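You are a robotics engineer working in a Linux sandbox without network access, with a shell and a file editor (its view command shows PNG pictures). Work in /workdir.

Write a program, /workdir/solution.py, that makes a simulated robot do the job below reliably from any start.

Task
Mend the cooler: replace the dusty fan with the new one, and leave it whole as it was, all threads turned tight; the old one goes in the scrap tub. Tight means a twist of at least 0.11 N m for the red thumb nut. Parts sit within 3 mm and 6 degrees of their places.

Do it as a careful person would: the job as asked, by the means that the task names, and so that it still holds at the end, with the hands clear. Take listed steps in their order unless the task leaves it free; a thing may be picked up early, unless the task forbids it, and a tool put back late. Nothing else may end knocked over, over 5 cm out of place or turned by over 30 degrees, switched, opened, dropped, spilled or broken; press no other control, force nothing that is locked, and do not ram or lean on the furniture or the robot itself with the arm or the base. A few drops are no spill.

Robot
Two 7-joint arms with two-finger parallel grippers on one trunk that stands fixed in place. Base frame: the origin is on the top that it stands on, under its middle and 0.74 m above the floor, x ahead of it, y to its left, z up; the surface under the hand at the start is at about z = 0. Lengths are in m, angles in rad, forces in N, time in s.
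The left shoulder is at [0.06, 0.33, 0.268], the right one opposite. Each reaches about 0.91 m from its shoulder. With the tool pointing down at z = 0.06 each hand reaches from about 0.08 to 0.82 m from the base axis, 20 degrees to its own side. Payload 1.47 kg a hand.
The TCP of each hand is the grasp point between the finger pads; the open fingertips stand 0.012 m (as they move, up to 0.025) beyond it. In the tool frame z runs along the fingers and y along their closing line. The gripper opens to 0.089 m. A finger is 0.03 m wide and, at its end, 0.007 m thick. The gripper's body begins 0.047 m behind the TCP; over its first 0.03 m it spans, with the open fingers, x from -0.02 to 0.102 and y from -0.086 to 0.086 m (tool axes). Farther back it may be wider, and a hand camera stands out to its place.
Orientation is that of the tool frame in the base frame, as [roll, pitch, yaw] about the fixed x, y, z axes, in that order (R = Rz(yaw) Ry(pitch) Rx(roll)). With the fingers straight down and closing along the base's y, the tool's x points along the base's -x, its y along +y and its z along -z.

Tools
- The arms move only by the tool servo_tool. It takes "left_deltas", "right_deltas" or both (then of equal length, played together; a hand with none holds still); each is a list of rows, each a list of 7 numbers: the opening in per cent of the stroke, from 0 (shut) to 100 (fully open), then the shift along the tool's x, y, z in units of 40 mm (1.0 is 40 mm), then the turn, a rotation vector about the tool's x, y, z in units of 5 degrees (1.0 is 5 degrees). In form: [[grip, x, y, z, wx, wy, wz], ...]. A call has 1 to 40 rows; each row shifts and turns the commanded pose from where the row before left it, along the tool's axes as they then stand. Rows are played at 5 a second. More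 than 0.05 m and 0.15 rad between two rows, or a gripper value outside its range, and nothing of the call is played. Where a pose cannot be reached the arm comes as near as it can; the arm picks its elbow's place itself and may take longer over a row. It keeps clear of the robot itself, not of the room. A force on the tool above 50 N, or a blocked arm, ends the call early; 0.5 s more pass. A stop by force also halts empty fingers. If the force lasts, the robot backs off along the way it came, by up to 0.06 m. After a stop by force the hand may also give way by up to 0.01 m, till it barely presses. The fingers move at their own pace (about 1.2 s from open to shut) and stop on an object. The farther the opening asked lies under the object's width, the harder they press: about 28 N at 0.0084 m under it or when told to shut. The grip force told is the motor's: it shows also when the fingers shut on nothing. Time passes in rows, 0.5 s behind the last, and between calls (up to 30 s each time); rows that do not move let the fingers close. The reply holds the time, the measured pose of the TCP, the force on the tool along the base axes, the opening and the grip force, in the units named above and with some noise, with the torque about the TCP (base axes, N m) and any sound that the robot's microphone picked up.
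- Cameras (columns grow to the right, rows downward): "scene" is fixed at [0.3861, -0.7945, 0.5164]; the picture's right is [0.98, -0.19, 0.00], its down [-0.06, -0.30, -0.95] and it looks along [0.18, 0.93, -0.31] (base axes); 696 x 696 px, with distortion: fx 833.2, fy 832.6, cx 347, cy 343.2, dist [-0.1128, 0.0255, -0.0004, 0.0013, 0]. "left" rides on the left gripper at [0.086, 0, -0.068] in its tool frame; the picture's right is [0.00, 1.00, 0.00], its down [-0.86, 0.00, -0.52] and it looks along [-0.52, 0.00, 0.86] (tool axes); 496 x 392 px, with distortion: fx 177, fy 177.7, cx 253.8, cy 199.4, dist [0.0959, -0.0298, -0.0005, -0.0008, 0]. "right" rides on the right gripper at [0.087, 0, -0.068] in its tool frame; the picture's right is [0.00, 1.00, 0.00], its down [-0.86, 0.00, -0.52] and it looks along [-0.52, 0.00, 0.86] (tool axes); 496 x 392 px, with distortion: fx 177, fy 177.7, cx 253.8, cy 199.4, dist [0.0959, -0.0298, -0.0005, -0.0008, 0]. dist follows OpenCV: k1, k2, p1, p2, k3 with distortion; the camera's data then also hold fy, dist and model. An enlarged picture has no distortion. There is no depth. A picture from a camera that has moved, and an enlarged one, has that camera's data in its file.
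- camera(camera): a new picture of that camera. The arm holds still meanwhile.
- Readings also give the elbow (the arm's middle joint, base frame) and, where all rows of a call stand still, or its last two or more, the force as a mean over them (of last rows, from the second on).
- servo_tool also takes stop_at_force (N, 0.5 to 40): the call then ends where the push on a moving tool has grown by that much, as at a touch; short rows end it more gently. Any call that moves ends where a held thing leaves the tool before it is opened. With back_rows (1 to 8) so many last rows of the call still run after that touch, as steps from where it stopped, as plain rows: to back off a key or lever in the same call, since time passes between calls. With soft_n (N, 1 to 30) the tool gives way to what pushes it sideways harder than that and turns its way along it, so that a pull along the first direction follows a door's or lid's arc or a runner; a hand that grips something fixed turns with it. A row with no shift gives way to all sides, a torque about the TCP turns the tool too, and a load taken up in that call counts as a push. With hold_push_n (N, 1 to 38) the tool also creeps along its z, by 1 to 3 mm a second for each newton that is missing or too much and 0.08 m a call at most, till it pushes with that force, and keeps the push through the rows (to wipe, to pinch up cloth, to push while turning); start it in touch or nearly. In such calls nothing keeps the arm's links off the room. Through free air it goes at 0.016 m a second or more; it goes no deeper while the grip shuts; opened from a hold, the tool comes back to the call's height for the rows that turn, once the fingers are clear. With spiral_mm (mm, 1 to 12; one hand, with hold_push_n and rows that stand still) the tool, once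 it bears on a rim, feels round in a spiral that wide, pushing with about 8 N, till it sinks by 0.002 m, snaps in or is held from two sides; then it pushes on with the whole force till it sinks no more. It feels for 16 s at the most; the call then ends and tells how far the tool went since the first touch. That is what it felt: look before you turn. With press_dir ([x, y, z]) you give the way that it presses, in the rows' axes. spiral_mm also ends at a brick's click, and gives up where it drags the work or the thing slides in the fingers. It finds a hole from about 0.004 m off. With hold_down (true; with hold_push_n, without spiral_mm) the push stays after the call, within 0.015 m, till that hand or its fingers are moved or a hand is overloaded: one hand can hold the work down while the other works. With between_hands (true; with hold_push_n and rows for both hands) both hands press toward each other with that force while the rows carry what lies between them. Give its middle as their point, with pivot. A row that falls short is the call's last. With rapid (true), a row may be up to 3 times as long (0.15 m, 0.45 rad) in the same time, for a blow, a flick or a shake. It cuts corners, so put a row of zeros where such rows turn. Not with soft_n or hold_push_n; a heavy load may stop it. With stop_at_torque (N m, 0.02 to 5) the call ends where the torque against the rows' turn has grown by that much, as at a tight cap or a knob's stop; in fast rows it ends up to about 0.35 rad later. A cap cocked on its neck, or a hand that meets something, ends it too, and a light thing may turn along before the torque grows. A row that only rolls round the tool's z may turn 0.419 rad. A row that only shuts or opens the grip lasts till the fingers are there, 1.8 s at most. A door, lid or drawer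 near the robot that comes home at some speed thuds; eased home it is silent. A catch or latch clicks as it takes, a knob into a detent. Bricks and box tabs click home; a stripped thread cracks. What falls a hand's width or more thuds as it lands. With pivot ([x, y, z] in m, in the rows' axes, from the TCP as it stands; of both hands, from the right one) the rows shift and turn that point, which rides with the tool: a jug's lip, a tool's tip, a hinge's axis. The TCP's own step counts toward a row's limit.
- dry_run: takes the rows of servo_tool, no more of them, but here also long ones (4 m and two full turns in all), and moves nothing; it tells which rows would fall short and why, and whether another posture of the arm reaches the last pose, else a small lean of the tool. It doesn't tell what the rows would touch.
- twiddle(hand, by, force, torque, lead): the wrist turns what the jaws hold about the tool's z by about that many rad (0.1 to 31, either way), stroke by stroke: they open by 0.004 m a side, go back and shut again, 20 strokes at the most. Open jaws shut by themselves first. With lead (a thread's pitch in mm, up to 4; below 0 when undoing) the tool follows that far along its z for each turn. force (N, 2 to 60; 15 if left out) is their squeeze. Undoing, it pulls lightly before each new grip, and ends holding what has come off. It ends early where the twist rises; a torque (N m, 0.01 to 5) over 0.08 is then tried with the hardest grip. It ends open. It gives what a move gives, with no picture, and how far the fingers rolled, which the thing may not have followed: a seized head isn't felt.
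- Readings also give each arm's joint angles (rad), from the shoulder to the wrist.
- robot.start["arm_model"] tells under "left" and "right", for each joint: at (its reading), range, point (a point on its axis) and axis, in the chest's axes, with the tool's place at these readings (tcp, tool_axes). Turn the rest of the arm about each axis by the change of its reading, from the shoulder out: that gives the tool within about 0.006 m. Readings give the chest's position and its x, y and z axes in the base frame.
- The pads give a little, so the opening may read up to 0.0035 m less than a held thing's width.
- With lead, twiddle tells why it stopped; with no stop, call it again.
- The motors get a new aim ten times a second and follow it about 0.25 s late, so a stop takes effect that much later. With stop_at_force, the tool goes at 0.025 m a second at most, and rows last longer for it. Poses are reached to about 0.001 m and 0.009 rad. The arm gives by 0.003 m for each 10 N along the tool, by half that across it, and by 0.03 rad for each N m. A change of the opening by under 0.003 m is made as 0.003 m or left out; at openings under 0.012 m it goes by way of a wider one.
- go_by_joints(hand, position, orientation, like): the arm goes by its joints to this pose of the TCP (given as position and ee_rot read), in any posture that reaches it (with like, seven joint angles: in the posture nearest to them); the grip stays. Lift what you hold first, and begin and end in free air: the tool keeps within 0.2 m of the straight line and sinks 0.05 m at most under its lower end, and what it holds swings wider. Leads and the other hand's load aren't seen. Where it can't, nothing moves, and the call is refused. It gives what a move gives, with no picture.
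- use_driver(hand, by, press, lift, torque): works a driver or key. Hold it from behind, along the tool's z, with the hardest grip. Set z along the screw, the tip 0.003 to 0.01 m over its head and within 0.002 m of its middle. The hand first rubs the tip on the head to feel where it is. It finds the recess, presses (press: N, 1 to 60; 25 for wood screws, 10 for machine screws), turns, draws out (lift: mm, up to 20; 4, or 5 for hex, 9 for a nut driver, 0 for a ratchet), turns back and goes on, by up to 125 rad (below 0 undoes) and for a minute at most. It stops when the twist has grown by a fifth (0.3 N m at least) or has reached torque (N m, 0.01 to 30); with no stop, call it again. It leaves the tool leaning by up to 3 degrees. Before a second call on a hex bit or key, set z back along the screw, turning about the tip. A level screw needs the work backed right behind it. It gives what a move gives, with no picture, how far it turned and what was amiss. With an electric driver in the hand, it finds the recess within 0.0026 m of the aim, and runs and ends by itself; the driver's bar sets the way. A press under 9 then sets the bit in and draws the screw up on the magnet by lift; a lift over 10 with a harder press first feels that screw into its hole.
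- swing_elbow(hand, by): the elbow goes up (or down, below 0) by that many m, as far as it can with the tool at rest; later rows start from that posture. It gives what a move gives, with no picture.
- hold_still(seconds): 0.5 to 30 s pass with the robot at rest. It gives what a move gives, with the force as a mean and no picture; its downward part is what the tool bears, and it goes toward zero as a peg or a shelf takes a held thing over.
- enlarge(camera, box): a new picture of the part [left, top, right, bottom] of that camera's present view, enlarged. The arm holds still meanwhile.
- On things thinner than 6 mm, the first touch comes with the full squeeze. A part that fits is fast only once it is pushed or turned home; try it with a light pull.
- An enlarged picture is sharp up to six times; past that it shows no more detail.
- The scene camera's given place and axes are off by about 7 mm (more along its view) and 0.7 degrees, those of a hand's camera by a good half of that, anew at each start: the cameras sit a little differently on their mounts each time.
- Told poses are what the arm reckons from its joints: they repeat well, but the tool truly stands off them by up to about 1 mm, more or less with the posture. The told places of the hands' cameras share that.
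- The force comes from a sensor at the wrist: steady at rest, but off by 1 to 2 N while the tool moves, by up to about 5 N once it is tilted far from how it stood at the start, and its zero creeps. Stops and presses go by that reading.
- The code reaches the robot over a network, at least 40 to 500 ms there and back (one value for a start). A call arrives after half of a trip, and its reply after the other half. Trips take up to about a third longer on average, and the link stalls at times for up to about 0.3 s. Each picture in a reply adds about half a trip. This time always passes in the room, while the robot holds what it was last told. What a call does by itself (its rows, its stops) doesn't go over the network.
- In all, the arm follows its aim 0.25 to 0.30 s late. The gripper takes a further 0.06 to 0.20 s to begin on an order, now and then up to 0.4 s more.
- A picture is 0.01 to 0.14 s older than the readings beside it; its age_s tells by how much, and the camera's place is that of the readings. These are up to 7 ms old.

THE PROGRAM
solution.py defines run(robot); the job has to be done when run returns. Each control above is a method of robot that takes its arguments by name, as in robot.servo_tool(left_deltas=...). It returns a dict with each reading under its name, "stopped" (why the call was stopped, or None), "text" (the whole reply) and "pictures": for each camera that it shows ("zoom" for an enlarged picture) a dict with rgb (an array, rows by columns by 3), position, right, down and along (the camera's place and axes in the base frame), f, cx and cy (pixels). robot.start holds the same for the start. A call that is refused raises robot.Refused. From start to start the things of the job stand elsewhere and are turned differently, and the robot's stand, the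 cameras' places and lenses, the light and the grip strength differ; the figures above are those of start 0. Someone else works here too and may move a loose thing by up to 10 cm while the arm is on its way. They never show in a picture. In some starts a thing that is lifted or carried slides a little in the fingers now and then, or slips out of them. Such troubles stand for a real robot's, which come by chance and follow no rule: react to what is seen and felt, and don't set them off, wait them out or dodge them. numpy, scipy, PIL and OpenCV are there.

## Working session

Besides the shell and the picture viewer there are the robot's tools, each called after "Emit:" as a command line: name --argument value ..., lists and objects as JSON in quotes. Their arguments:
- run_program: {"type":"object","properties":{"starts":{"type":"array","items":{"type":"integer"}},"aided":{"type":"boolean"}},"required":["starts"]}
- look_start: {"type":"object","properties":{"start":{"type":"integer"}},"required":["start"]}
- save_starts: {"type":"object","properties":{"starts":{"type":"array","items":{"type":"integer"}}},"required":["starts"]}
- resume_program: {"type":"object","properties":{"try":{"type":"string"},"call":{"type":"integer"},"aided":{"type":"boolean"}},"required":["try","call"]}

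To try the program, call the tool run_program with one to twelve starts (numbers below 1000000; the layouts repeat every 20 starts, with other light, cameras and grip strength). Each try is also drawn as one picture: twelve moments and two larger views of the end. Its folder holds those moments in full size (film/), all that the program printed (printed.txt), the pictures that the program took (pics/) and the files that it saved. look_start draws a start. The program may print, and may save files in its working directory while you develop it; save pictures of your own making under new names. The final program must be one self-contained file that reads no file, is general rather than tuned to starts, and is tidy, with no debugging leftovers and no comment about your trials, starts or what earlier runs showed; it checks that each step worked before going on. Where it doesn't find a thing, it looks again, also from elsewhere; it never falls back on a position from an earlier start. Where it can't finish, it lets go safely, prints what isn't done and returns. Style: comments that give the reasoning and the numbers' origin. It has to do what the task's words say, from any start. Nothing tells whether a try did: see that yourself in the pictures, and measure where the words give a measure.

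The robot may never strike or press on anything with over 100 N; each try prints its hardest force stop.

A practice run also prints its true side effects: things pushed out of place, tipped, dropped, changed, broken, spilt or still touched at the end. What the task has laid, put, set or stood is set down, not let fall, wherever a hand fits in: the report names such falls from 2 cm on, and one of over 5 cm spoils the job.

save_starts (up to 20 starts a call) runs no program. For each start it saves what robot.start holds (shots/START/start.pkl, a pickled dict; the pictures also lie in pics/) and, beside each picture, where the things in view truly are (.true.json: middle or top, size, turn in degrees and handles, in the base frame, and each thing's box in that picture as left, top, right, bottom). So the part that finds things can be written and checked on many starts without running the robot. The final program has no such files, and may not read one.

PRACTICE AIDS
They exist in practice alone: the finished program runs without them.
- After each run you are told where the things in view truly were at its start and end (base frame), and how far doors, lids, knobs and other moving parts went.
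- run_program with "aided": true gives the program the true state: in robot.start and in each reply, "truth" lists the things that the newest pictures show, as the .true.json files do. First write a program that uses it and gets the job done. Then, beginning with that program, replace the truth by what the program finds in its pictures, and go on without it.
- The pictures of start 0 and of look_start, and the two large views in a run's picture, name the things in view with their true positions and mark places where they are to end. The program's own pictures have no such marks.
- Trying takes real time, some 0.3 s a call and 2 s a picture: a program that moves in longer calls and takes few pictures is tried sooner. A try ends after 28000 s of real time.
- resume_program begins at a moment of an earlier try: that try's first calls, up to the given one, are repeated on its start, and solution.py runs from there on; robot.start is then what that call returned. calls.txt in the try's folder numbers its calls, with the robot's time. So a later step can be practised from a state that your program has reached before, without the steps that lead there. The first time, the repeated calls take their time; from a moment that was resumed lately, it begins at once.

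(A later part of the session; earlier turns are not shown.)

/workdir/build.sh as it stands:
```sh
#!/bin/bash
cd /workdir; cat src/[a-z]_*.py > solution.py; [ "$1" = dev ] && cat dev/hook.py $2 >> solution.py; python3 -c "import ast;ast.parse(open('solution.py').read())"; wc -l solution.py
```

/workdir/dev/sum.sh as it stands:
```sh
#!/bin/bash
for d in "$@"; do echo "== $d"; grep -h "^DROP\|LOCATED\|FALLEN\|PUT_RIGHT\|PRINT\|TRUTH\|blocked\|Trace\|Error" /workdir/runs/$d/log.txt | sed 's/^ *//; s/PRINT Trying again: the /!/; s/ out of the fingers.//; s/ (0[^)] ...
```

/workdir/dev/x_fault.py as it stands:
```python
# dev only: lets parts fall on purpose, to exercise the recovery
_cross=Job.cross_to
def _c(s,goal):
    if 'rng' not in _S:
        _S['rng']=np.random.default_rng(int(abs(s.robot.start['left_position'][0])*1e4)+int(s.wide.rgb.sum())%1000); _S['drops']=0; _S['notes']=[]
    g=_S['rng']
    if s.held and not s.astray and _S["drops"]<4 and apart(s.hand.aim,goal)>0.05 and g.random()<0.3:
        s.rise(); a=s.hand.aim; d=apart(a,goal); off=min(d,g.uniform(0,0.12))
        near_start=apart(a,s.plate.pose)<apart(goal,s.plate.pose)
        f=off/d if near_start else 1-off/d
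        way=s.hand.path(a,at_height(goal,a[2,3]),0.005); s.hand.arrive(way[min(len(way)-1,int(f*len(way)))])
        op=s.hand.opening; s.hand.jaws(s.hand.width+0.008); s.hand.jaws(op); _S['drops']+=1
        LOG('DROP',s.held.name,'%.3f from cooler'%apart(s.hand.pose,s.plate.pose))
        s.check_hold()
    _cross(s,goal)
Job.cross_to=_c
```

Emit:
resume_program --try "036_start1" --call 114 --aided true

```text
start 1: the program ran to its end; ended at 555 s after 70 calls; force stops 0; side effects: none; picture: runs/037_start1/film.png
truly, at the start (base frame, m): dummy load middle [0.563, 0.277, 0.053], turned 62.0 degrees; new fan middle [0.408, 0.062, 0.021], turned 118.0 degrees; blue dust filter middle [0.561, 0.278, 0.082], turned 62.0 degrees; white finger guard middle [0.561, 0.278, 0.09], turned 62.0 degrees; red thumb nut middle [0.571, 0.244, 0.1], turned 62.0 degrees; red thumb nut middle [0.55, 0.312, 0.1], turned 62.0 degrees; dusty fan middle [0.561, 0.278, 0.066], turned 62.0 degrees; scrap tub top [0.701, 0.413, 0.012], turned 46.0 degrees; cooler leaflet middle [0.336, 0.545, 0.133], turned 57.0 degrees; cooler project board middle [0.543, 0.281, 0.004], turned 46.0 degrees; scrap tub middle [0.701, 0.413, 0.022], turned 46.0 degrees
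truly, at the end (base frame, m): dummy load middle [0.563, 0.277, 0.053], turned 62.0 degrees; new fan middle [0.408, 0.062, 0.021], turned 118.0 degrees; blue dust filter middle [0.561, 0.278, 0.083], turned 61.0 degrees; white finger guard middle [0.561, 0.278, 0.09], turned 62.0 degrees; red thumb nut middle [0.432, 0.295, 0.014], turned -64.0 degrees; red thumb nut middle [0.551, 0.312, 0.1], turned 62.0 degrees; dusty fan middle [0.561, 0.278, 0.066], turned 62.0 degrees; scrap tub top [0.701, 0.413, 0.012], turned 46.0 degrees; cooler project board middle [0.543, 0.281, 0.004], turned 46.0 degrees; cooler leaflet middle [0.336, 0.545, 0.133], turned 57.0 degrees; scrap tub middle [0.701, 0.413, 0.022], turned 46.0 degrees
sim time 555.2 calls 92 cpu 31
```

```bash
cd /workdir; grep "LOCATED\|PUT_R\|stop_at\|PRINT" runs/037_start1/log.txt | cut -c1-190
```

```text
   LOCATED first thumb nut (0.6954 0.2924 0.0180 y-13.4 t89.3) up -0.01 ERR [-0.1  0.4  0.1] yaw 0.0 tilt 90 [([0.695, 0.286, 0.018], 90), ([0.551, 0.312, 0.1], 0)]
PUT_RIGHT first thumb nut
  #51 t454 servo n6 {'stop_at_force': 6} p=[0.6888, 0.2959, 0.0902] r=[174.6  15.7  83.2] F=[0.0, 0.2, 0.0] Mz=-0.01 w=0.0275 g=0.1 J=[ 2 -5 25 53 67] 
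  #52 t457 servo n11 {'stop_at_force': 6} p=[0.6934, 0.2967, 0.0409] r=[174.5  15.7  83.2] F=[-0.2, 0.2, 0.0] Mz=0.0 w=0.0275 g=0.0 J=[ 2 -4 26 48 65] 
  #54 t463 servo n19 {'stop_at_force': 10} p=[0.693, 0.2972, 0.1344] r=[174.5  15.7  83.2] F=[-0.3, 0.1, -0.3] Mz=0.0 w=0.0185 g=22.5 J=[ 2 -6 23 58 69] 
  #59 t476 servo n11 {'stop_at_force': 6} p=[0.4317, 0.2758, 0.0415] r=[179.9 -63.   85.1] F=[0.2, -0.4, -0.6] Mz=0.06 w=0.0185 g=22.9 J=[ 25  12 -56  82 161] 
  #60 t479 servo n17 {'stop_at_force': 2.5} p=[0.4315, 0.2761, 0.033] r=[-180.   -63.    85.1] F=[0.1, -0.3, 0.2] Mz=0.08 w=0.0185 g=22.7 J=[ 25  12 -56  81 162] stopped in row 12 (left hand
   LOCATED first thumb nut (0.4325 0.2956 0.0199 y3.4 t0.3) up 1.00 ERR [ 0.4  0.6 -0.1] yaw 0.0 tilt 0 [([0.432, 0.295, 0.014], 0), ([0.551, 0.312, 0.1], 0)]
```

```bash
cd /workdir; ./build.sh dev dev/x_fault.py
```

```text
1827 solution.py
```

Emit:
run_program --starts '[124,126,127,128,131,137]' --aided true

```text
start 124: the program ran to its end; ended at 1643 s after 514 calls; force stops 0; side effects: none; picture: runs/038_start124/film.png
truly, at the start (base frame, m): dummy load middle [0.509, 0.239, 0.053], turned 62.0 degrees; new fan middle [0.446, 0.375, 0.021], turned 79.0 degrees; blue dust filter middle [0.506, 0.241, 0.082], turned 62.0 degrees; white finger guard middle [0.506, 0.241, 0.09], turned 62.0 degrees; red thumb nut middle [0.517, 0.207, 0.1], turned 62.0 degrees; red thumb nut middle [0.496, 0.274, 0.1], turned 62.0 degrees; dusty fan middle [0.506, 0.241, 0.066], turned 62.0 degrees; scrap tub top [0.669, 0.403, 0.012], turned 45.0 degrees; cooler leaflet middle [0.332, 0.546, 0.133], turned 43.0 degrees; cooler project board middle [0.511, 0.271, 0.004], turned 45.0 degrees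; scrap tub middle [0.669, 0.403, 0.022], turned 45.0 degrees
truly, at the end (base frame, m): dummy load middle [0.508, 0.236, 0.053], turned 61.0 degrees; new fan middle [0.506, 0.238, 0.065], turned 60.0 degrees; blue dust filter middle [0.506, 0.238, 0.082], turned -120.0 degrees; white finger guard middle [0.506, 0.238, 0.09], turned 60.0 degrees; red thumb nut middle [0.515, 0.204, 0.1], turned 151.0 degrees; red thumb nut middle [0.496, 0.272, 0.1], turned 143.0 degrees; dusty fan middle [0.669, 0.403, 0.025], turned 45.0 degrees; scrap tub top [0.669, 0.403, 0.012], turned 45.0 degrees; cooler project board middle [0.511, 0.271, 0.004], turned 45.0 degrees; cooler leaflet middle [0.332, 0.546, 0.133], turned 43.0 degrees; scrap tub middle [0.669, 0.403, 0.022], turned 45.0 degrees
Trying again: the second thumb nut slipped out of the fingers.
Trying again: the finger guard slipped out of the fingers.
Trying again: the dust filter slipped out of the fingers.
Trying again: the dust filter slipped out of the fingers.
Trying again: the dust filter slipped out of the fingers.
The cooler is mended.
sim time 1642.8 calls 514 cpu 217

start 126: the program ran to its end; ended at 1209 s after 351 calls; force stops 0; side effects: none; picture: runs/038_start126/film.png
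truly, at the start (base frame, m): dummy load middle [0.492, 0.297, 0.053], turned 63.0 degrees; new fan middle [0.531, 0.142, 0.021], turned -92.0 degrees; blue dust filter middle [0.489, 0.298, 0.082], turned 63.0 degrees; white finger guard middle [0.489, 0.298, 0.09], turned 63.0 degrees; red thumb nut middle [0.5, 0.264, 0.1], turned 63.0 degrees; red thumb nut middle [0.478, 0.332, 0.1], turned 63.0 degrees; dusty fan middle [0.489, 0.298, 0.066], turned 63.0 degrees; scrap tub top [0.701, 0.426, 0.012], turned 45.0 degrees; cooler leaflet middle [0.301, 0.516, 0.133], turned 42.0 degrees; cooler project board middle [0.543, 0.294, 0.004], turned 45.0 degrees; scrap tub middle [0.701, 0.426, 0.022], turned 45.0 degrees; yellow banana plug middle [0.14, 0.02, 0.007], turned 45.0 degrees
truly, at the end (base frame, m): dummy load middle [0.491, 0.297, 0.053], turned 64.0 degrees; new fan middle [0.488, 0.298, 0.065], turned -116.0 degrees; blue dust filter middle [0.488, 0.298, 0.082], turned 64.0 degrees; white finger guard middle [0.488, 0.298, 0.09], turned -116.0 degrees; red thumb nut middle [0.5, 0.265, 0.1], turned 130.0 degrees; red thumb nut middle [0.477, 0.331, 0.1], turned -145.0 degrees; dusty fan middle [0.701, 0.426, 0.025], turned 45.0 degrees; scrap tub top [0.701, 0.426, 0.012], turned 45.0 degrees; cooler project board middle [0.543, 0.294, 0.004], turned 45.0 degrees; cooler leaflet middle [0.301, 0.516, 0.133], turned 42.0 degrees; scrap tub middle [0.701, 0.426, 0.022], turned 45.0 degrees
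Trying again: the finger guard slipped out of the fingers.
Trying again: the dusty fan slipped out of the fingers.
The cooler is mended.
sim time 1208.5 calls 351 cpu 127

start 127: the program ran to its end; ended at 1335 s after 372 calls; force stops 0; side effects: load fan old was dropped, not set down; picture: runs/038_start127/film.png
truly, at the start (base frame, m): dummy load middle [0.524, 0.345, 0.053], turned 96.0 degrees; new fan middle [0.421, 0.111, 0.021], turned -100.0 degrees; blue dust filter middle [0.521, 0.344, 0.082], turned 96.0 degrees; white finger guard middle [0.521, 0.344, 0.09], turned 96.0 degrees; red thumb nut middle [0.548, 0.322, 0.1], turned 96.0 degrees; red thumb nut middle [0.493, 0.367, 0.1], turned 96.0 degrees; dusty fan middle [0.521, 0.344, 0.066], turned 96.0 degrees; scrap tub top [0.697, 0.419, 0.012], turned 43.0 degrees; cooler leaflet middle [0.314, 0.527, 0.133], turned 52.0 degrees; cooler project board middle [0.534, 0.293, 0.004], turned 43.0 degrees
truly, at the end (base frame, m): dummy load middle [0.523, 0.343, 0.053], turned 95.0 degrees; new fan middle [0.52, 0.343, 0.065], turned -85.0 degrees; blue dust filter middle [0.52, 0.343, 0.082], turned 5.0 degrees; white finger guard middle [0.52, 0.343, 0.09], turned 95.0 degrees; red thumb nut middle [0.547, 0.32, 0.1], turned 156.0 degrees; red thumb nut middle [0.493, 0.366, 0.1], turned 125.0 degrees; dusty fan middle [0.697, 0.419, 0.025], turned 134.0 degrees; scrap tub top [0.697, 0.419, 0.012], turned 43.0 degrees; cooler project board middle [0.534, 0.293, 0.004], turned 43.0 degrees; cooler leaflet middle [0.314, 0.527, 0.133], turned 52.0 degrees; scrap tub middle [0.697, 0.419, 0.022], turned 43.0 degrees
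Trying again: the dusty fan slipped out of the fingers.
Trying again: the dust filter slipped out of the fingers.
Trying again: the dust filter slipped out of the fingers.
The cooler is mended.
sim time 1335.1 calls 372 cpu 136

start 128: the program ran to its end; ended at 1135 s after 362 calls; force stops 0; side effects: none; picture: runs/038_start128/film.png
truly, at the start (base frame, m): dummy load middle [0.557, 0.231, 0.053], turned 49.0 degrees; new fan middle [0.423, 0.303, 0.021], turned -62.0 degrees; blue dust filter middle [0.555, 0.233, 0.082], turned 49.0 degrees; white finger guard middle [0.555, 0.233, 0.09], turned 49.0 degrees; red thumb nut middle [0.557, 0.198, 0.1], turned 49.0 degrees; red thumb nut middle [0.553, 0.268, 0.1], turned 49.0 degrees; dusty fan middle [0.555, 0.233, 0.066], turned 49.0 degrees; scrap tub top [0.699, 0.419, 0.012], turned 46.0 degrees; cooler leaflet middle [0.353, 0.553, 0.133], turned 46.0 degrees; cooler project board middle [0.543, 0.285, 0.004], turned 46.0 degrees; scrap tub middle [0.699, 0.419, 0.022], turned 46.0 degrees
truly, at the end (base frame, m): dummy load middle [0.556, 0.231, 0.053], turned 49.0 degrees; new fan middle [0.554, 0.233, 0.065], turned -41.0 degrees; blue dust filter middle [0.554, 0.233, 0.082], turned 49.0 degrees; white finger guard middle [0.554, 0.233, 0.09], turned 49.0 degrees; red thumb nut middle [0.556, 0.198, 0.1], turned 95.0 degrees; red thumb nut middle [0.552, 0.269, 0.1], turned 97.0 degrees; dusty fan middle [0.7, 0.419, 0.025], turned 46.0 degrees; scrap tub top [0.699, 0.419, 0.012], turned 46.0 degrees; cooler project board middle [0.543, 0.285, 0.004], turned 46.0 degrees; scrap tub middle [0.699, 0.419, 0.022], turned 46.0 degrees; cooler leaflet middle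 [0.353, 0.553, 0.133], turned 46.0 degrees
Trying again: the new fan slipped out of the fingers.
Trying again: the dust filter slipped out of the fingers.
The cooler is mended.
sim time 1135.3 calls 362 cpu 118

start 131: the program ran to its end; ended at 1467 s after 480 calls; force stops 0; side effects: load fan old was dropped, not set down; picture: runs/038_start131/film.png
truly, at the start (base frame, m): dummy load middle [0.52, 0.35, 0.053], turned 46.0 degrees; new fan middle [0.397, 0.13, 0.021], turned -117.0 degrees; blue dust filter middle [0.518, 0.352, 0.082], turned 46.0 degrees; white finger guard middle [0.518, 0.352, 0.09], turned 46.0 degrees; red thumb nut middle [0.519, 0.317, 0.1], turned 46.0 degrees; red thumb nut middle [0.517, 0.387, 0.1], turned 46.0 degrees; dusty fan middle [0.518, 0.352, 0.066], turned 46.0 degrees; scrap tub top [0.597, 0.216, 0.012], turned 127.0 degrees; cooler leaflet middle [0.334, 0.513, 0.133], turned 44.0 degrees; cooler project board middle [0.575, 0.322, 0.004], turned 46.0 degrees; scrap tub middle [0.597, 0.216, 0.022], turned 127.0 degrees; yellow banana plug middle [0.14, 0.02, 0.007], turned 45.0 degrees; red banana plug middle [0.091, 0.027, 0.007], turned 45.0 degrees; blue banana plug middle [0.079, 0.072, 0.007], turned 45.0 degrees
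truly, at the end (base frame, m): dummy load middle [0.519, 0.35, 0.053], turned 47.0 degrees; new fan middle [0.517, 0.352, 0.065], turned -133.0 degrees; blue dust filter middle [0.517, 0.352, 0.082], turned 47.0 degrees; white finger guard middle [0.517, 0.352, 0.09], turned 47.0 degrees; red thumb nut middle [0.518, 0.317, 0.1], turned -178.0 degrees; red thumb nut middle [0.516, 0.387, 0.1], turned 100.0 degrees; dusty fan middle [0.597, 0.215, 0.025], turned 128.0 degrees; scrap tub top [0.597, 0.216, 0.012], turned 127.0 degrees; cooler leaflet middle [0.334, 0.513, 0.133], turned 44.0 degrees; cooler project board middle [0.575, 0.322, 0.004], turned 46.0 degrees; scrap tub middle [0.597, 0.216, 0.022], turned 127.0 degrees
Trying again: the dust filter slipped out of the fingers.
Trying again: the dusty fan slipped out of the fingers.
Trying again: the first thumb nut slipped out of the fingers.
Trying again: the first thumb nut slipped out of the fingers.
The cooler is mended.
sim time 1467.0 calls 480 cpu 168

start 137: the program ran to its end; ended at 1671 s after 509 calls; force stops 0; side effects: none; picture: runs/038_start137/film.png
truly, at the start (base frame, m): dummy load middle [0.48, 0.33, 0.053], turned 30.0 degrees; new fan middle [0.56, 0.227, 0.021], turned -94.0 degrees; blue dust filter middle [0.479, 0.333, 0.082], turned 30.0 degrees; white finger guard middle [0.479, 0.333, 0.09], turned 30.0 degrees; red thumb nut middle [0.47, 0.299, 0.1], turned 30.0 degrees; red thumb nut middle [0.488, 0.367, 0.1], turned 30.0 degrees; dusty fan middle [0.479, 0.333, 0.066], turned 30.0 degrees; scrap tub top [0.67, 0.384, 0.012], turned 43.0 degrees; cooler leaflet middle [0.328, 0.547, 0.133], turned 57.0 degrees; cooler project board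 middle [0.507, 0.258, 0.004], turned 43.0 degrees; scrap tub middle [0.67, 0.384, 0.022], turned 43.0 degrees
truly, at the end (base frame, m): dummy load middle [0.479, 0.331, 0.053], turned 30.0 degrees; new fan middle [0.478, 0.334, 0.065], turned 30.0 degrees; blue dust filter middle [0.478, 0.334, 0.082], turned -150.0 degrees; white finger guard middle [0.478, 0.334, 0.09], turned 120.0 degrees; red thumb nut middle [0.469, 0.3, 0.1], turned 68.0 degrees; red thumb nut middle [0.486, 0.368, 0.1], turned 45.0 degrees; dusty fan middle [0.671, 0.383, 0.025], turned 43.0 degrees; scrap tub top [0.67, 0.384, 0.012], turned 43.0 degrees; cooler leaflet middle [0.328, 0.547, 0.133], turned 57.0 degrees; cooler project board middle [0.507, 0.258, 0.004], turned 43.0 degrees; scrap tub middle [0.67, 0.384, 0.022], turned 43.0 degrees
Trying again: the new fan slipped out of the fingers.
Trying again: the dust filter slipped out of the fingers.
Trying again: the finger guard slipped out of the fingers.
Trying again: the finger guard slipped out of the fingers.
The cooler is mended.
sim time 1670.7 calls 509 cpu 252
```

```bash
cd /workdir; dev/sum.sh 038_start127 038_start131 | grep -A1 "DROP dusty" | cut -c1-200; grep -h "LOCATED dusty" runs/038_start127/log.txt runs/038_start131/log.txt runs/036_start18/log.txt | cut -c1-170; grep -c blocked runs/038*/log.txt | tr '\n' ' '; ./build.sh; grep -n "LOG\|pickle\|open(\|truth" solution.py; awk 'length>100' solution.py | wc -l; cp solution.py solution_v1.py
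```

```text
DROP dusty fan 0.191 | 
!dusty fan slipped | F 6 0.82 | F 6 0.83 | L up 1.00 ERR [-0.2 0.1 -0.3] yaw 0.3 tilt 0 | 
--
DROP dusty fan 0.157 | 
!dusty fan slipped | F 6 0.85 | F 6 0.86 | L up 1.00 ERR [-0. 1.5 -0.8] yaw -0.2 tilt 0 | 
   LOCATED dusty fan (0.6969 0.4191 0.0372 y44.3 t0.1) up 1.00 ERR [-0.2  0.1 -0.3] yaw 0.3 tilt 0 [([0.697, 0.419, 0.025], 0)]
   LOCATED dusty fan (0.5970 0.2165 0.0367 y37.8 t0.1) up 1.00 ERR [-0.   1.5 -0.8] yaw -0.2 tilt 0 [([0.597, 0.215, 0.025], 0)]
   LOCATED dusty fan (0.7068 0.4383 0.0361 y47.4 t0.2) up 1.00 ERR [-0.2 -0.8 -1.4] yaw 0.4 tilt 0 [([0.707, 0.439, 0.025], 0)]
runs/038_start124/log.txt:0 runs/038_start126/log.txt:0 runs/038_start127/log.txt:0 runs/038_start128/log.txt:0 runs/038_start131/log.txt:0 runs/038_start137/log.txt:0 1725 solution.py
0
```

Emit:
run_program --starts '[2040,3141,4262,5383,6404,7525,8646,9767,10888,11909]'

```text
start 2040: the program ran to its end; ended at 909 s after 251 calls; force stops 0; side effects: none; picture: runs/039_start2040/film.png
truly, at the start (base frame, m): dummy load middle [0.502, 0.3, 0.053], turned 4.0 degrees; new fan middle [0.455, 0.136, 0.021], turned -37.0 degrees; blue dust filter middle [0.502, 0.303, 0.082], turned 4.0 degrees; white finger guard middle [0.502, 0.303, 0.09], turned 4.0 degrees; red thumb nut middle [0.479, 0.276, 0.1], turned 4.0 degrees; red thumb nut middle [0.525, 0.33, 0.1], turned 4.0 degrees; dusty fan middle [0.502, 0.303, 0.066], turned 4.0 degrees; scrap tub top [0.715, 0.422, 0.012], turned 45.0 degrees; cooler leaflet middle [0.387, 0.584, 0.133], turned 35.0 degrees; yellow banana plug middle [0.14, 0.02, 0.007], turned 45.0 degrees; cooler project board middle [0.556, 0.291, 0.004], turned 45.0 degrees
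truly, at the end (base frame, m): dummy load middle [0.5, 0.303, 0.053], turned 7.0 degrees; new fan middle [0.5, 0.306, 0.065], turned -83.0 degrees; blue dust filter middle [0.5, 0.306, 0.082], turned 7.0 degrees; white finger guard middle [0.5, 0.307, 0.09], turned 7.0 degrees; red thumb nut middle [0.478, 0.278, 0.1], turned 68.0 degrees; red thumb nut middle [0.522, 0.334, 0.1], turned 101.0 degrees; dusty fan middle [0.715, 0.422, 0.025], turned 45.0 degrees; scrap tub top [0.715, 0.422, 0.012], turned 45.0 degrees; cooler project board middle [0.556, 0.291, 0.004], turned 45.0 degrees; cooler leaflet middle [0.387, 0.584, 0.133], turned 35.0 degrees; scrap tub middle [0.715, 0.422, 0.022], turned 45.0 degrees
The cooler is mended.

start 3141: the program ran to its end; ended at 832 s after 242 calls; force stops 0; side effects: none; picture: runs/039_start3141/film.png
truly, at the start (base frame, m): dummy load middle [0.563, 0.277, 0.053], turned 62.0 degrees; new fan middle [0.408, 0.062, 0.021], turned 118.0 degrees; blue dust filter middle [0.561, 0.278, 0.082], turned 62.0 degrees; white finger guard middle [0.561, 0.278, 0.09], turned 62.0 degrees; red thumb nut middle [0.571, 0.244, 0.1], turned 62.0 degrees; red thumb nut middle [0.551, 0.312, 0.1], turned 62.0 degrees; dusty fan middle [0.561, 0.278, 0.066], turned 62.0 degrees; scrap tub top [0.701, 0.413, 0.012], turned 46.0 degrees; cooler leaflet middle [0.336, 0.545, 0.133], turned 57.0 degrees; cooler project board middle [0.543, 0.281, 0.004], turned 46.0 degrees
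truly, at the end (base frame, m): dummy load middle [0.56, 0.276, 0.053], turned 62.0 degrees; new fan middle [0.558, 0.277, 0.065], turned 152.0 degrees; blue dust filter middle [0.558, 0.277, 0.082], turned 62.0 degrees; white finger guard middle [0.558, 0.278, 0.09], turned 62.0 degrees; red thumb nut middle [0.568, 0.244, 0.1], turned 158.0 degrees; red thumb nut middle [0.547, 0.311, 0.1], turned 122.0 degrees; dusty fan middle [0.7, 0.414, 0.025], turned 46.0 degrees; scrap tub top [0.701, 0.413, 0.012], turned 46.0 degrees; cooler project board middle [0.543, 0.281, 0.004], turned 46.0 degrees; scrap tub middle [0.701, 0.413, 0.022], turned 46.0 degrees; cooler leaflet middle [0.336, 0.545, 0.133], turned 57.0 degrees
The cooler is mended.

start 4262: the program ran to its end; ended at 896 s after 240 calls; force stops 0; side effects: none; picture: runs/039_start4262/film.png
truly, at the start (base frame, m): dummy load middle [0.52, 0.274, 0.053], turned 53.0 degrees; new fan middle [0.44, 0.09, 0.021], turned -171.0 degrees; blue dust filter middle [0.517, 0.276, 0.082], turned 53.0 degrees; white finger guard middle [0.517, 0.276, 0.09], turned 53.0 degrees; red thumb nut middle [0.522, 0.241, 0.1], turned 53.0 degrees; red thumb nut middle [0.512, 0.311, 0.1], turned 53.0 degrees; dusty fan middle [0.517, 0.276, 0.066], turned 53.0 degrees; scrap tub top [0.704, 0.418, 0.012], turned 44.0 degrees; cooler leaflet middle [0.327, 0.517, 0.133], turned 50.0 degrees; cooler project board middle [0.544, 0.289, 0.004], turned 44.0 degrees; yellow banana plug middle [0.14, 0.02, 0.007], turned 45.0 degrees
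truly, at the end (base frame, m): dummy load middle [0.518, 0.274, 0.053], turned 52.0 degrees; new fan middle [0.516, 0.276, 0.065], turned -128.0 degrees; blue dust filter middle [0.516, 0.275, 0.082], turned 52.0 degrees; white finger guard middle [0.516, 0.276, 0.09], turned 52.0 degrees; red thumb nut middle [0.521, 0.241, 0.1], turned 86.0 degrees; red thumb nut middle [0.512, 0.311, 0.1], turned 132.0 degrees; dusty fan middle [0.705, 0.418, 0.025], turned 45.0 degrees; scrap tub top [0.704, 0.418, 0.012], turned 44.0 degrees; cooler project board middle [0.544, 0.289, 0.004], turned 44.0 degrees; cooler leaflet middle [0.327, 0.517, 0.133], turned 50.0 degrees; scrap tub middle [0.704, 0.418, 0.022], turned 44.0 degrees
The cooler is mended.

start 5383: the program ran to its end; ended at 866 s after 244 calls; force stops 0; side effects: none; picture: runs/039_start5383/film.png
truly, at the start (base frame, m): dummy load middle [0.593, 0.208, 0.053], turned 51.0 degrees; new fan middle [0.447, 0.235, 0.021], turned -141.0 degrees; blue dust filter middle [0.591, 0.21, 0.082], turned 51.0 degrees; white finger guard middle [0.591, 0.21, 0.09], turned 51.0 degrees; red thumb nut middle [0.595, 0.175, 0.1], turned 51.0 degrees; red thumb nut middle [0.587, 0.245, 0.1], turned 51.0 degrees; dusty fan middle [0.591, 0.21, 0.066], turned 51.0 degrees; scrap tub top [0.547, 0.418, 0.012], turned -50.0 degrees; cooler leaflet middle [0.4, 0.567, 0.133], turned 42.0 degrees; scrap tub middle [0.547, 0.418, 0.022], turned -50.0 degrees; cooler project board middle [0.552, 0.297, 0.004], turned 47.0 degrees
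truly, at the end (base frame, m): dummy load middle [0.592, 0.208, 0.053], turned 51.0 degrees; new fan middle [0.59, 0.211, 0.065], turned -129.0 degrees; blue dust filter middle [0.59, 0.211, 0.082], turned 51.0 degrees; white finger guard middle [0.59, 0.211, 0.09], turned 51.0 degrees; red thumb nut middle [0.594, 0.175, 0.1], turned 63.0 degrees; red thumb nut middle [0.586, 0.245, 0.1], turned 69.0 degrees; dusty fan middle [0.547, 0.419, 0.025], turned 131.0 degrees; scrap tub top [0.547, 0.418, 0.012], turned -50.0 degrees; cooler project board middle [0.552, 0.297, 0.004], turned 47.0 degrees; scrap tub middle [0.547, 0.418, 0.022], turned -50.0 degrees; cooler leaflet middle [0.4, 0.567, 0.133], turned 42.0 degrees
The cooler is mended.

start 6404: the program ran to its end; ended at 875 s after 250 calls; force stops 0; side effects: none; picture: runs/039_start6404/film.png
truly, at the start (base frame, m): dummy load middle [0.509, 0.239, 0.053], turned 62.0 degrees; new fan middle [0.446, 0.375, 0.021], turned 79.0 degrees; blue dust filter middle [0.506, 0.241, 0.082], turned 62.0 degrees; white finger guard middle [0.506, 0.241, 0.09], turned 62.0 degrees; red thumb nut middle [0.517, 0.207, 0.1], turned 62.0 degrees; red thumb nut middle [0.496, 0.274, 0.1], turned 62.0 degrees; dusty fan middle [0.506, 0.241, 0.066], turned 62.0 degrees; scrap tub top [0.669, 0.403, 0.012], turned 45.0 degrees; cooler leaflet middle [0.332, 0.546, 0.133], turned 43.0 degrees; cooler project board middle [0.511, 0.271, 0.004], turned 45.0 degrees; scrap tub middle [0.669, 0.403, 0.022], turned 45.0 degrees; yellow banana plug middle [0.14, 0.02, 0.007], turned 45.0 degrees
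truly, at the end (base frame, m): dummy load middle [0.507, 0.239, 0.053], turned 61.0 degrees; new fan middle [0.505, 0.241, 0.065], turned 61.0 degrees; blue dust filter middle [0.505, 0.24, 0.082], turned 61.0 degrees; white finger guard middle [0.505, 0.24, 0.09], turned 61.0 degrees; red thumb nut middle [0.514, 0.206, 0.1], turned 156.0 degrees; red thumb nut middle [0.495, 0.274, 0.1], turned 99.0 degrees; dusty fan middle [0.669, 0.402, 0.025], turned 45.0 degrees; scrap tub top [0.669, 0.403, 0.012], turned 45.0 degrees; cooler project board middle [0.511, 0.271, 0.004], turned 45.0 degrees; cooler leaflet middle [0.332, 0.546, 0.133], turned 43.0 degrees; scrap tub middle [0.669, 0.403, 0.022], turned 45.0 degrees
The cooler is mended.

start 7525: the program ran to its end; ended at 935 s after 252 calls; force stops 0; side effects: none; picture: runs/039_start7525/film.png
truly, at the start (base frame, m): dummy load middle [0.564, 0.308, 0.053], turned 48.0 degrees; new fan middle [0.399, 0.211, 0.021], turned -91.0 degrees; blue dust filter middle [0.562, 0.311, 0.082], turned 48.0 degrees; white finger guard middle [0.562, 0.311, 0.09], turned 48.0 degrees; red thumb nut middle [0.564, 0.275, 0.1], turned 48.0 degrees; red thumb nut middle [0.56, 0.346, 0.1], turned 48.0 degrees; dusty fan middle [0.562, 0.311, 0.066], turned 48.0 degrees; scrap tub top [0.707, 0.446, 0.012], turned 45.0 degrees; cooler leaflet middle [0.352, 0.572, 0.133], turned 39.0 degrees; yellow banana plug middle [0.14, 0.02, 0.007], turned 45.0 degrees; red banana plug middle [0.091, 0.027, 0.007], turned 45.0 degrees; cooler project board middle [0.548, 0.315, 0.004], turned 45.0 degrees; blue banana plug middle [0.079, 0.072, 0.007], turned 45.0 degrees
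truly, at the end (base frame, m): dummy load middle [0.561, 0.311, 0.053], turned 50.0 degrees; new fan middle [0.559, 0.313, 0.065], turned -130.0 degrees; blue dust filter middle [0.559, 0.313, 0.082], turned 50.0 degrees; white finger guard middle [0.559, 0.313, 0.09], turned 50.0 degrees; red thumb nut middle [0.562, 0.278, 0.1], turned 69.0 degrees; red thumb nut middle [0.556, 0.348, 0.1], turned 68.0 degrees; dusty fan middle [0.707, 0.447, 0.025], turned 45.0 degrees; scrap tub top [0.707, 0.446, 0.012], turned 45.0 degrees; cooler project board middle [0.548, 0.315, 0.004], turned 45.0 degrees; cooler leaflet middle [0.352, 0.572, 0.133], turned 39.0 degrees; scrap tub middle [0.707, 0.446, 0.022], turned 45.0 degrees
Trying again: the dust filter did not slide down the studs.
The cooler is mended.

start 8646: the program ran to its end; ended at 897 s after 247 calls; force stops 0; side effects: none; picture: runs/039_start8646/film.png
truly, at the start (base frame, m): dummy load middle [0.492, 0.297, 0.053], turned 63.0 degrees; new fan middle [0.531, 0.142, 0.021], turned -92.0 degrees; blue dust filter middle [0.489, 0.298, 0.082], turned 63.0 degrees; white finger guard middle [0.489, 0.298, 0.09], turned 63.0 degrees; red thumb nut middle [0.5, 0.264, 0.1], turned 63.0 degrees; red thumb nut middle [0.478, 0.332, 0.1], turned 63.0 degrees; dusty fan middle [0.489, 0.298, 0.066], turned 63.0 degrees; scrap tub top [0.701, 0.426, 0.012], turned 45.0 degrees; cooler leaflet middle [0.301, 0.516, 0.133], turned 42.0 degrees; cooler project board middle [0.543, 0.294, 0.004], turned 45.0 degrees; yellow banana plug middle [0.14, 0.02, 0.007], turned 45.0 degrees
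truly, at the end (base frame, m): dummy load middle [0.491, 0.297, 0.053], turned 63.0 degrees; new fan middle [0.489, 0.298, 0.065], turned -117.0 degrees; blue dust filter middle [0.489, 0.298, 0.082], turned 63.0 degrees; white finger guard middle [0.489, 0.298, 0.09], turned 63.0 degrees; red thumb nut middle [0.5, 0.264, 0.1], turned 156.0 degrees; red thumb nut middle [0.477, 0.332, 0.1], turned -114.0 degrees; dusty fan middle [0.702, 0.425, 0.025], turned 45.0 degrees; scrap tub top [0.701, 0.426, 0.012], turned 45.0 degrees; cooler project board middle [0.543, 0.294, 0.004], turned 45.0 degrees; cooler leaflet middle [0.301, 0.516, 0.133], turned 42.0 degrees; scrap tub middle [0.701, 0.426, 0.022], turned 45.0 degrees
The cooler is mended.

start 9767: the program ran to its end; ended at 972 s after 256 calls; force stops 0; side effects: none; picture: runs/039_start9767/film.png
truly, at the start (base frame, m): dummy load middle [0.524, 0.345, 0.053], turned 96.0 degrees; new fan middle [0.421, 0.111, 0.021], turned -100.0 degrees; blue dust filter middle [0.521, 0.344, 0.082], turned 96.0 degrees; white finger guard middle [0.521, 0.344, 0.09], turned 96.0 degrees; red thumb nut middle [0.548, 0.322, 0.1], turned 96.0 degrees; red thumb nut middle [0.493, 0.367, 0.1], turned 96.0 degrees; dusty fan middle [0.521, 0.344, 0.066], turned 96.0 degrees; scrap tub top [0.697, 0.419, 0.012], turned 43.0 degrees; cooler leaflet middle [0.314, 0.527, 0.133], turned 52.0 degrees; cooler project board middle [0.534, 0.293, 0.004], turned 43.0 degrees; scrap tub middle [0.697, 0.419, 0.022], turned 43.0 degrees; yellow banana plug middle [0.14, 0.02, 0.007], turned 45.0 degrees; red banana plug middle [0.091, 0.027, 0.007], turned 45.0 degrees; blue banana plug middle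 [0.079, 0.072, 0.007], turned 45.0 degrees
truly, at the end (base frame, m): dummy load middle [0.522, 0.345, 0.053], turned 96.0 degrees; new fan middle [0.52, 0.344, 0.065], turned -84.0 degrees; blue dust filter middle [0.52, 0.344, 0.082], turned 96.0 degrees; white finger guard middle [0.52, 0.344, 0.09], turned 96.0 degrees; red thumb nut middle [0.547, 0.322, 0.1], turned 156.0 degrees; red thumb nut middle [0.492, 0.367, 0.1], turned 121.0 degrees; dusty fan middle [0.698, 0.418, 0.025], turned 134.0 degrees; scrap tub top [0.697, 0.419, 0.012], turned 43.0 degrees; cooler project board middle [0.534, 0.293, 0.004], turned 43.0 degrees; cooler leaflet middle [0.314, 0.527, 0.133], turned 52.0 degrees; scrap tub middle [0.697, 0.419, 0.022], turned 43.0 degrees
The cooler is mended.

start 10888: the program ran to its end; ended at 968 s after 304 calls; force stops 0; side effects: none; picture: runs/039_start10888/film.png
truly, at the start (base frame, m): dummy load middle [0.557, 0.231, 0.053], turned 49.0 degrees; new fan middle [0.423, 0.303, 0.021], turned -62.0 degrees; blue dust filter middle [0.555, 0.233, 0.082], turned 49.0 degrees; white finger guard middle [0.555, 0.233, 0.09], turned 49.0 degrees; red thumb nut middle [0.557, 0.198, 0.1], turned 49.0 degrees; red thumb nut middle [0.553, 0.268, 0.1], turned 49.0 degrees; dusty fan middle [0.555, 0.233, 0.066], turned 49.0 degrees; scrap tub top [0.699, 0.419, 0.012], turned 46.0 degrees; cooler leaflet middle [0.353, 0.553, 0.133], turned 46.0 degrees; cooler project board middle [0.543, 0.285, 0.004], turned 46.0 degrees; scrap tub middle [0.699, 0.419, 0.022], turned 46.0 degrees
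truly, at the end (base frame, m): dummy load middle [0.556, 0.231, 0.053], turned 48.0 degrees; new fan middle [0.554, 0.232, 0.065], turned -42.0 degrees; blue dust filter middle [0.554, 0.232, 0.082], turned 48.0 degrees; white finger guard middle [0.554, 0.232, 0.09], turned 48.0 degrees; red thumb nut middle [0.556, 0.198, 0.1], turned 90.0 degrees; red thumb nut middle [0.552, 0.268, 0.1], turned 98.0 degrees; dusty fan middle [0.7, 0.418, 0.025], turned 46.0 degrees; scrap tub top [0.699, 0.419, 0.012], turned 46.0 degrees; cooler project board middle [0.543, 0.285, 0.004], turned 46.0 degrees; scrap tub middle [0.699, 0.419, 0.022], turned 46.0 degrees; cooler leaflet middle [0.353, 0.553, 0.133], turned 46.0 degrees
Trying again: the finger guard slipped out of the fingers.
The cooler is mended.

start 11909: the program ran to its end; ended at 1150 s after 311 calls; force stops 0; side effects: none; picture: runs/039_start11909/film.png
truly, at the start (base frame, m): dummy load middle [0.478, 0.32, 0.053], turned 38.0 degrees; new fan middle [0.479, 0.142, 0.021], turned 129.0 degrees; blue dust filter middle [0.477, 0.322, 0.082], turned 38.0 degrees; white finger guard middle [0.477, 0.322, 0.09], turned 38.0 degrees; red thumb nut middle [0.473, 0.287, 0.1], turned 38.0 degrees; red thumb nut middle [0.481, 0.358, 0.1], turned 38.0 degrees; dusty fan middle [0.477, 0.322, 0.066], turned 38.0 degrees; scrap tub top [0.713, 0.428, 0.012], turned 44.0 degrees; cooler leaflet middle [0.317, 0.527, 0.133], turned 44.0 degrees; cooler project board middle [0.552, 0.3, 0.004], turned 44.0 degrees; yellow banana plug middle [0.14, 0.02, 0.007], turned 45.0 degrees; scrap tub middle [0.713, 0.428, 0.022], turned 44.0 degrees; red banana plug middle [0.091, 0.027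, 0.007], turned 45.0 degrees; blue banana plug middle [0.079, 0.072, 0.007], turned 45.0 degrees
truly, at the end (base frame, m): dummy load middle [0.478, 0.32, 0.053], turned 38.0 degrees; new fan middle [0.476, 0.323, 0.065], turned 128.0 degrees; blue dust filter middle [0.476, 0.323, 0.082], turned 38.0 degrees; white finger guard middle [0.476, 0.323, 0.09], turned 38.0 degrees; red thumb nut middle [0.472, 0.288, 0.1], turned 120.0 degrees; red thumb nut middle [0.48, 0.358, 0.1], turned 102.0 degrees; dusty fan middle [0.713, 0.427, 0.025], turned 44.0 degrees; scrap tub top [0.713, 0.428, 0.012], turned 44.0 degrees; cooler leaflet middle [0.317, 0.527, 0.133], turned 44.0 degrees; cooler project board middle [0.552, 0.3, 0.004], turned 44.0 degrees; scrap tub middle [0.713, 0.428, 0.022], turned 44.0 degrees
Trying again: the dust filter slipped out of the fingers.
Trying again: the jaws did not close on the finger guard.
The cooler is mended.
```

```bash
cd /workdir; ls runs/039_start7525 runs/039_start7525/film | tr '\n' ' '; python3 - <<'E'
import glob
from PIL import Image
fs=[]
for s in (2040,3141,4262,5383,6404,7525,8646,9767,10888,11909):
    fs.append(sorted(glob.glob(f'runs/039_start{s}/pics/*_zoom.png'))[-1])
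W=Image.new('RGB',(1500,600))
for i,f in enumerate(fs): W.paste(Image.open(f).convert('RGB').resize((300,300)),(i%5*300,i//5*300))
W.save('view/final_a.png')
E
```

```text
runs/039_start7525: calls.txt film film.png pics printed.txt solution.py  runs/039_start7525/film: 00_0s.png 01_17s.png 02_30s.png 03_51s.png 04_197s.png 05_280s.png 06_389s.png 07_433s.png 08_509s.png 09_604s.png 10_741s.png 11_935s.png 
```

View /workdir/view/final_a.png

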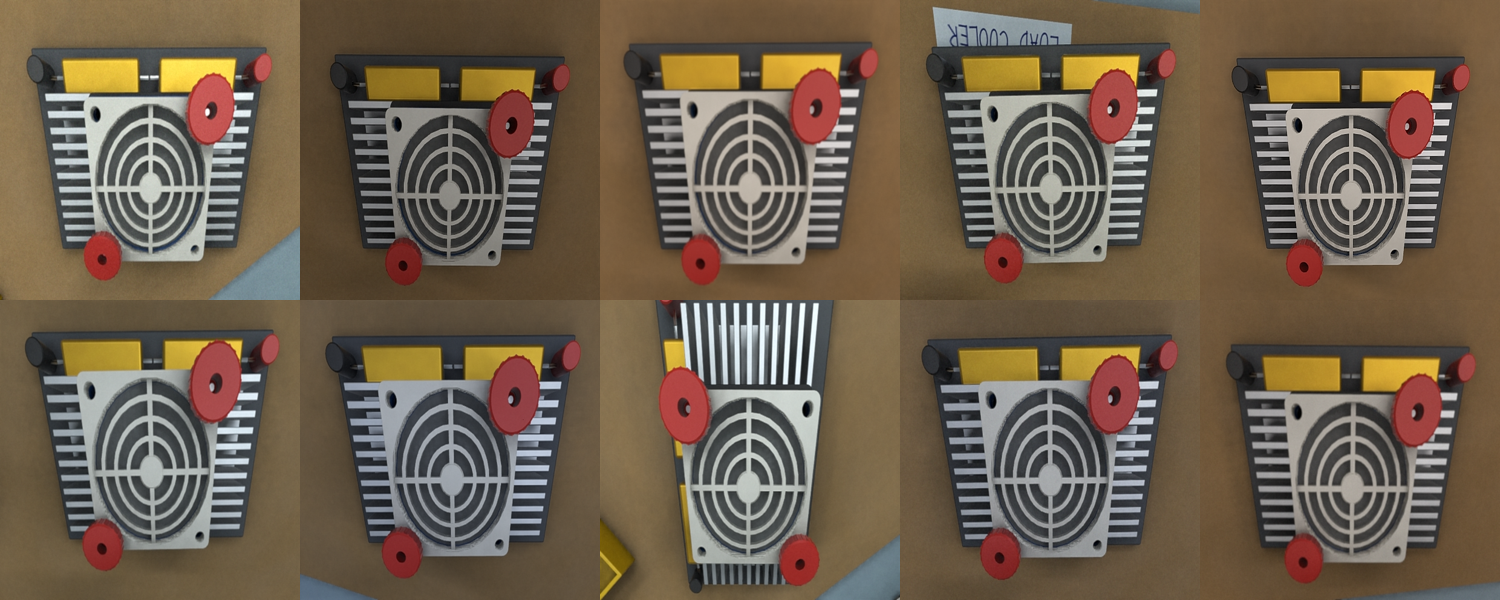

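View /workdir/runs/039_start11909/film.png

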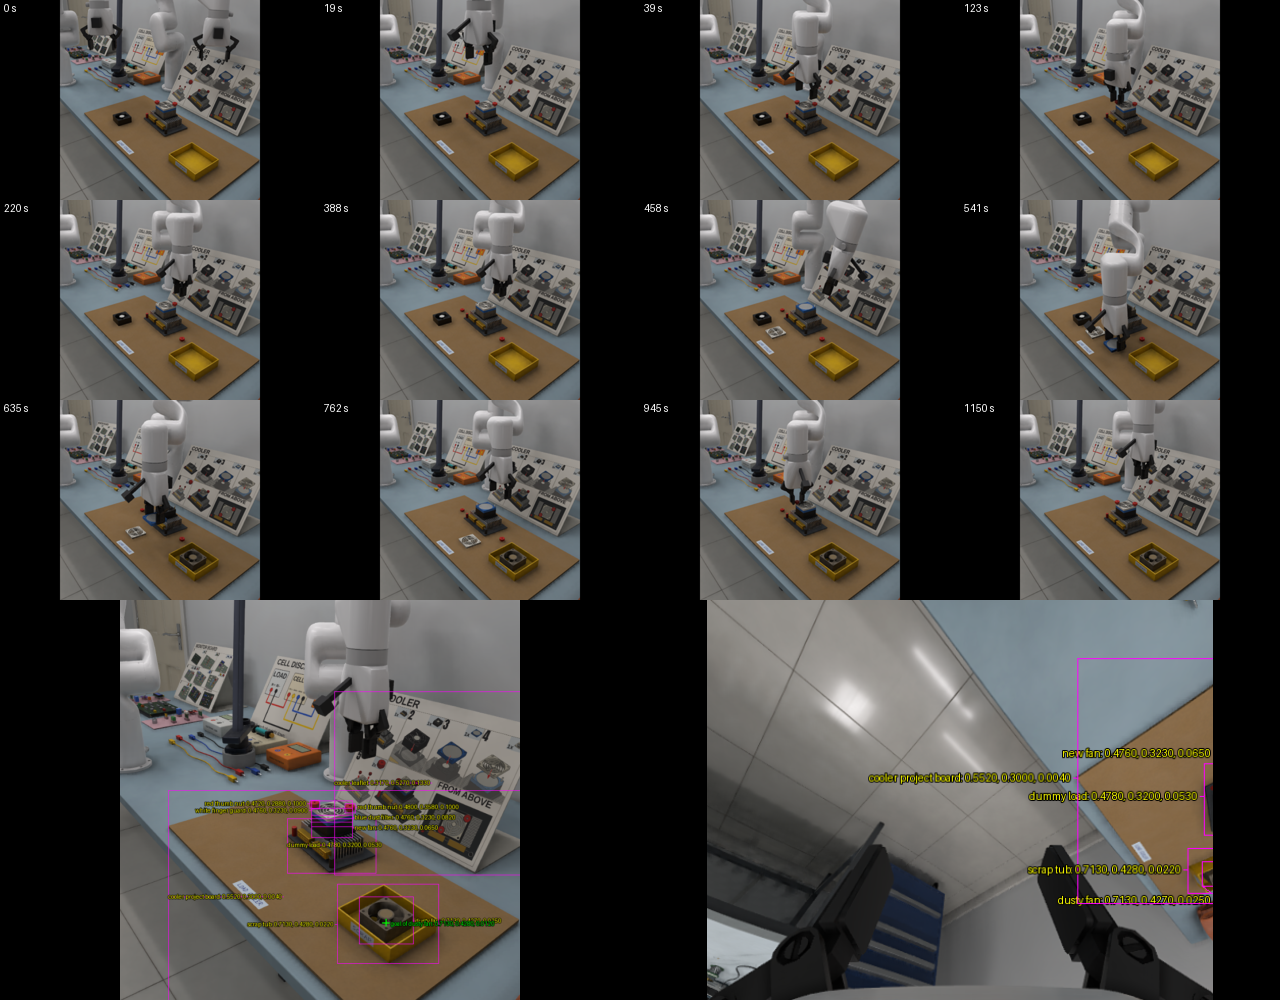

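```bash
cd /workdir; awk '$2>400 && $2<560' runs/039_start7525/calls.txt | awk '{printf "%s:%s:%s ",$1,int($2),substr($4,1,3)}'; echo; awk '$2>690 && $2<800' runs/039_start11909/calls.txt | awk '{printf "%s:%s:%s ",$1,int($2),substr($4,1,3)}'
```

```text
76:401:ser 77:402:ser 78:404:ser 79:407:ser 80:407:enl 81:409:ser 82:410:ser 83:412:ser 84:412:enl 85:414:ser 86:416:ser 87:418:ser 88:419:ser 89:421:ser 90:421:cam 91:421:enl 92:423:ser 93:427:ser 94:431:ser 95:432:ser 96:434:ser 97:436:ser 98:436:enl 99:438:ser 100:440:ser 101:440:enl 102:443:ser 103:444:ser 104:447:ser 105:448:ser 106:451:ser 107:451:enl 108:452:enl 109:453:ser 110:458:ser 111:461:ser 112:462:ser 113:464:ser 114:466:ser 115:466:enl 116:469:ser 117:469:enl 118:472:ser 119:475:ser 120:475:enl 121:477:ser 122:479:ser 123:482:ser 124:482:enl 125:485:ser 126:486:ser 127:488:ser 128:491:ser 129:492:ser 130:492:enl 131:493:enl 132:494:ser 133:500:ser 134:501:ser 135:503:ser 136:504:ser 137:505:enl 138:506:ser 139:506:enl 140:508:ser 141:512:ser 142:512:enl 143:515:ser 144:516:ser 145:518:ser 146:520:ser 147:522:ser 148:522:enl 149:522:enl 150:523:ser 151:526:ser 152:544:ser 153:546:ser 154:547:ser 155:548:ser 156:549:enl 157:551:ser 158:552:ser 159:552:enl 160:552:enl 161:554:ser 162:557:ser 163:558:ser 
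211:690:enl 212:718:ser 213:719:enl 214:724:ser 215:724:enl 216:727:ser 217:727:enl 218:730:ser 219:731:enl 220:734:ser 221:735:enl 222:738:ser 223:738:enl 224:761:ser 225:762:enl 226:765:ser 227:768:ser 228:769:enl 229:772:ser 230:773:ser 231:776:ser 232:778:ser 233:779:ser 234:780:enl 235:780:enl 236:782:ser 237:785:ser 238:786:ser 239:788:ser 240:789:ser 241:790:enl 242:791:ser 243:792:enl 244:796:ser 
```

```bash
cd /workdir; ls runs/039_start7525/pics | grep png | awk -F_ '$1>=136 && $1<=170' | tr '\n' ' '; ls runs/039_start11909/pics | grep png | awk -F_ '$1>=196 && $1<=216' | tr '\n' ' '; python3 - <<'E'
import glob
from PIL import Image,ImageDraw
W=Image.new('RGB',(1500,500))
for r,(s,a,b) in enumerate(((7525,139,162),(11909,196,214))):
    fs=[f for f in sorted(glob.glob(f'runs/039_start{s}/pics/*.png')) if a<=int(f.split('/')[-1][:3])<=b][-6:]
    for i,f in enumerate(fs):
        im=Image.open(f).convert('RGB').resize((250,250)); ImageDraw.Draw(im).text((3,3),f.split('/')[-1],fill='cyan'); W.paste(im,(i*250,r*250))
W.save('view/final_b.png')
E
```

```text
136_zoom.png 139_zoom.png 143_zoom.png 150_zoom.png 151_zoom.png 157_zoom.png 159_zoom.png 163_zoom.png 169_zoom.png 170_zoom.png 196_zoom.png 199_zoom.png 206_zoom.png 207_zoom.png 213_zoom.png 215_zoom.png 
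```

View /workdir/view/final_b.png

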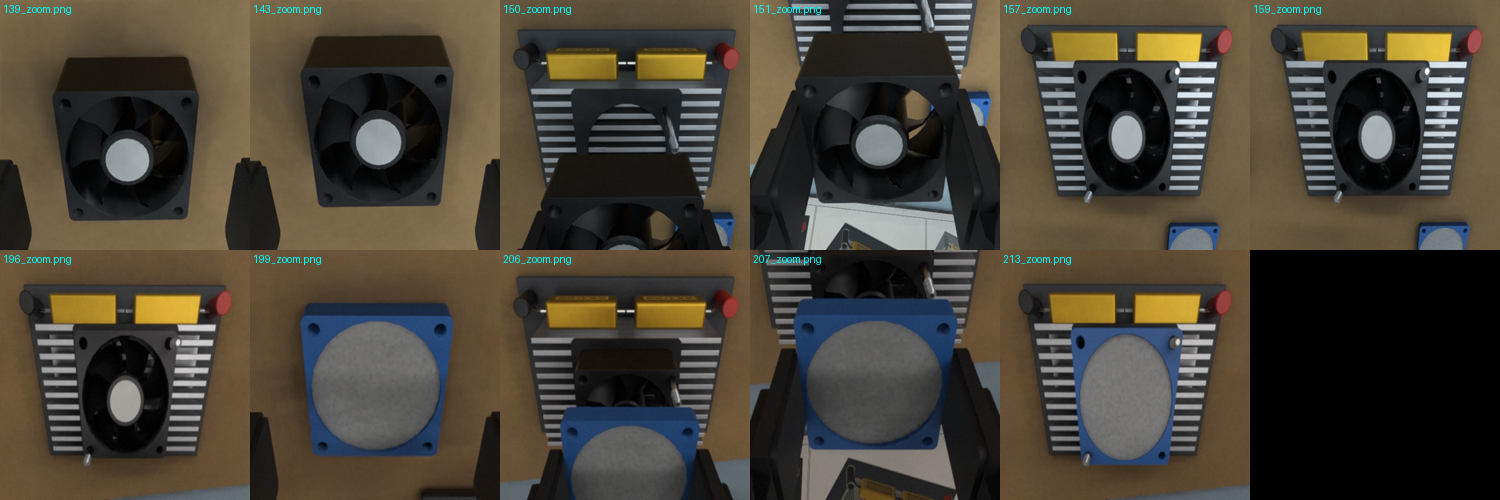

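```bash
cd /workdir; python3 - <<'E'
import glob
from PIL import Image,ImageDraw
W=Image.new('RGB',(1500,500))
for r,(s,a) in enumerate(((7525,169),(11909,215))):
    fs=[f for f in sorted(glob.glob(f'runs/039_start{s}/pics/*.png')) if a<=int(f.split('/')[-1][:3])][:6]
    for i,f in enumerate(fs):
        im=Image.open(f).convert('RGB').resize((250,250)); ImageDraw.Draw(im).text((3,3),f.split('/')[-1],fill='cyan'); W.paste(im,(i*250,r*250))
W.save('view/final_b.png')
E
```

```text
(no output)
```

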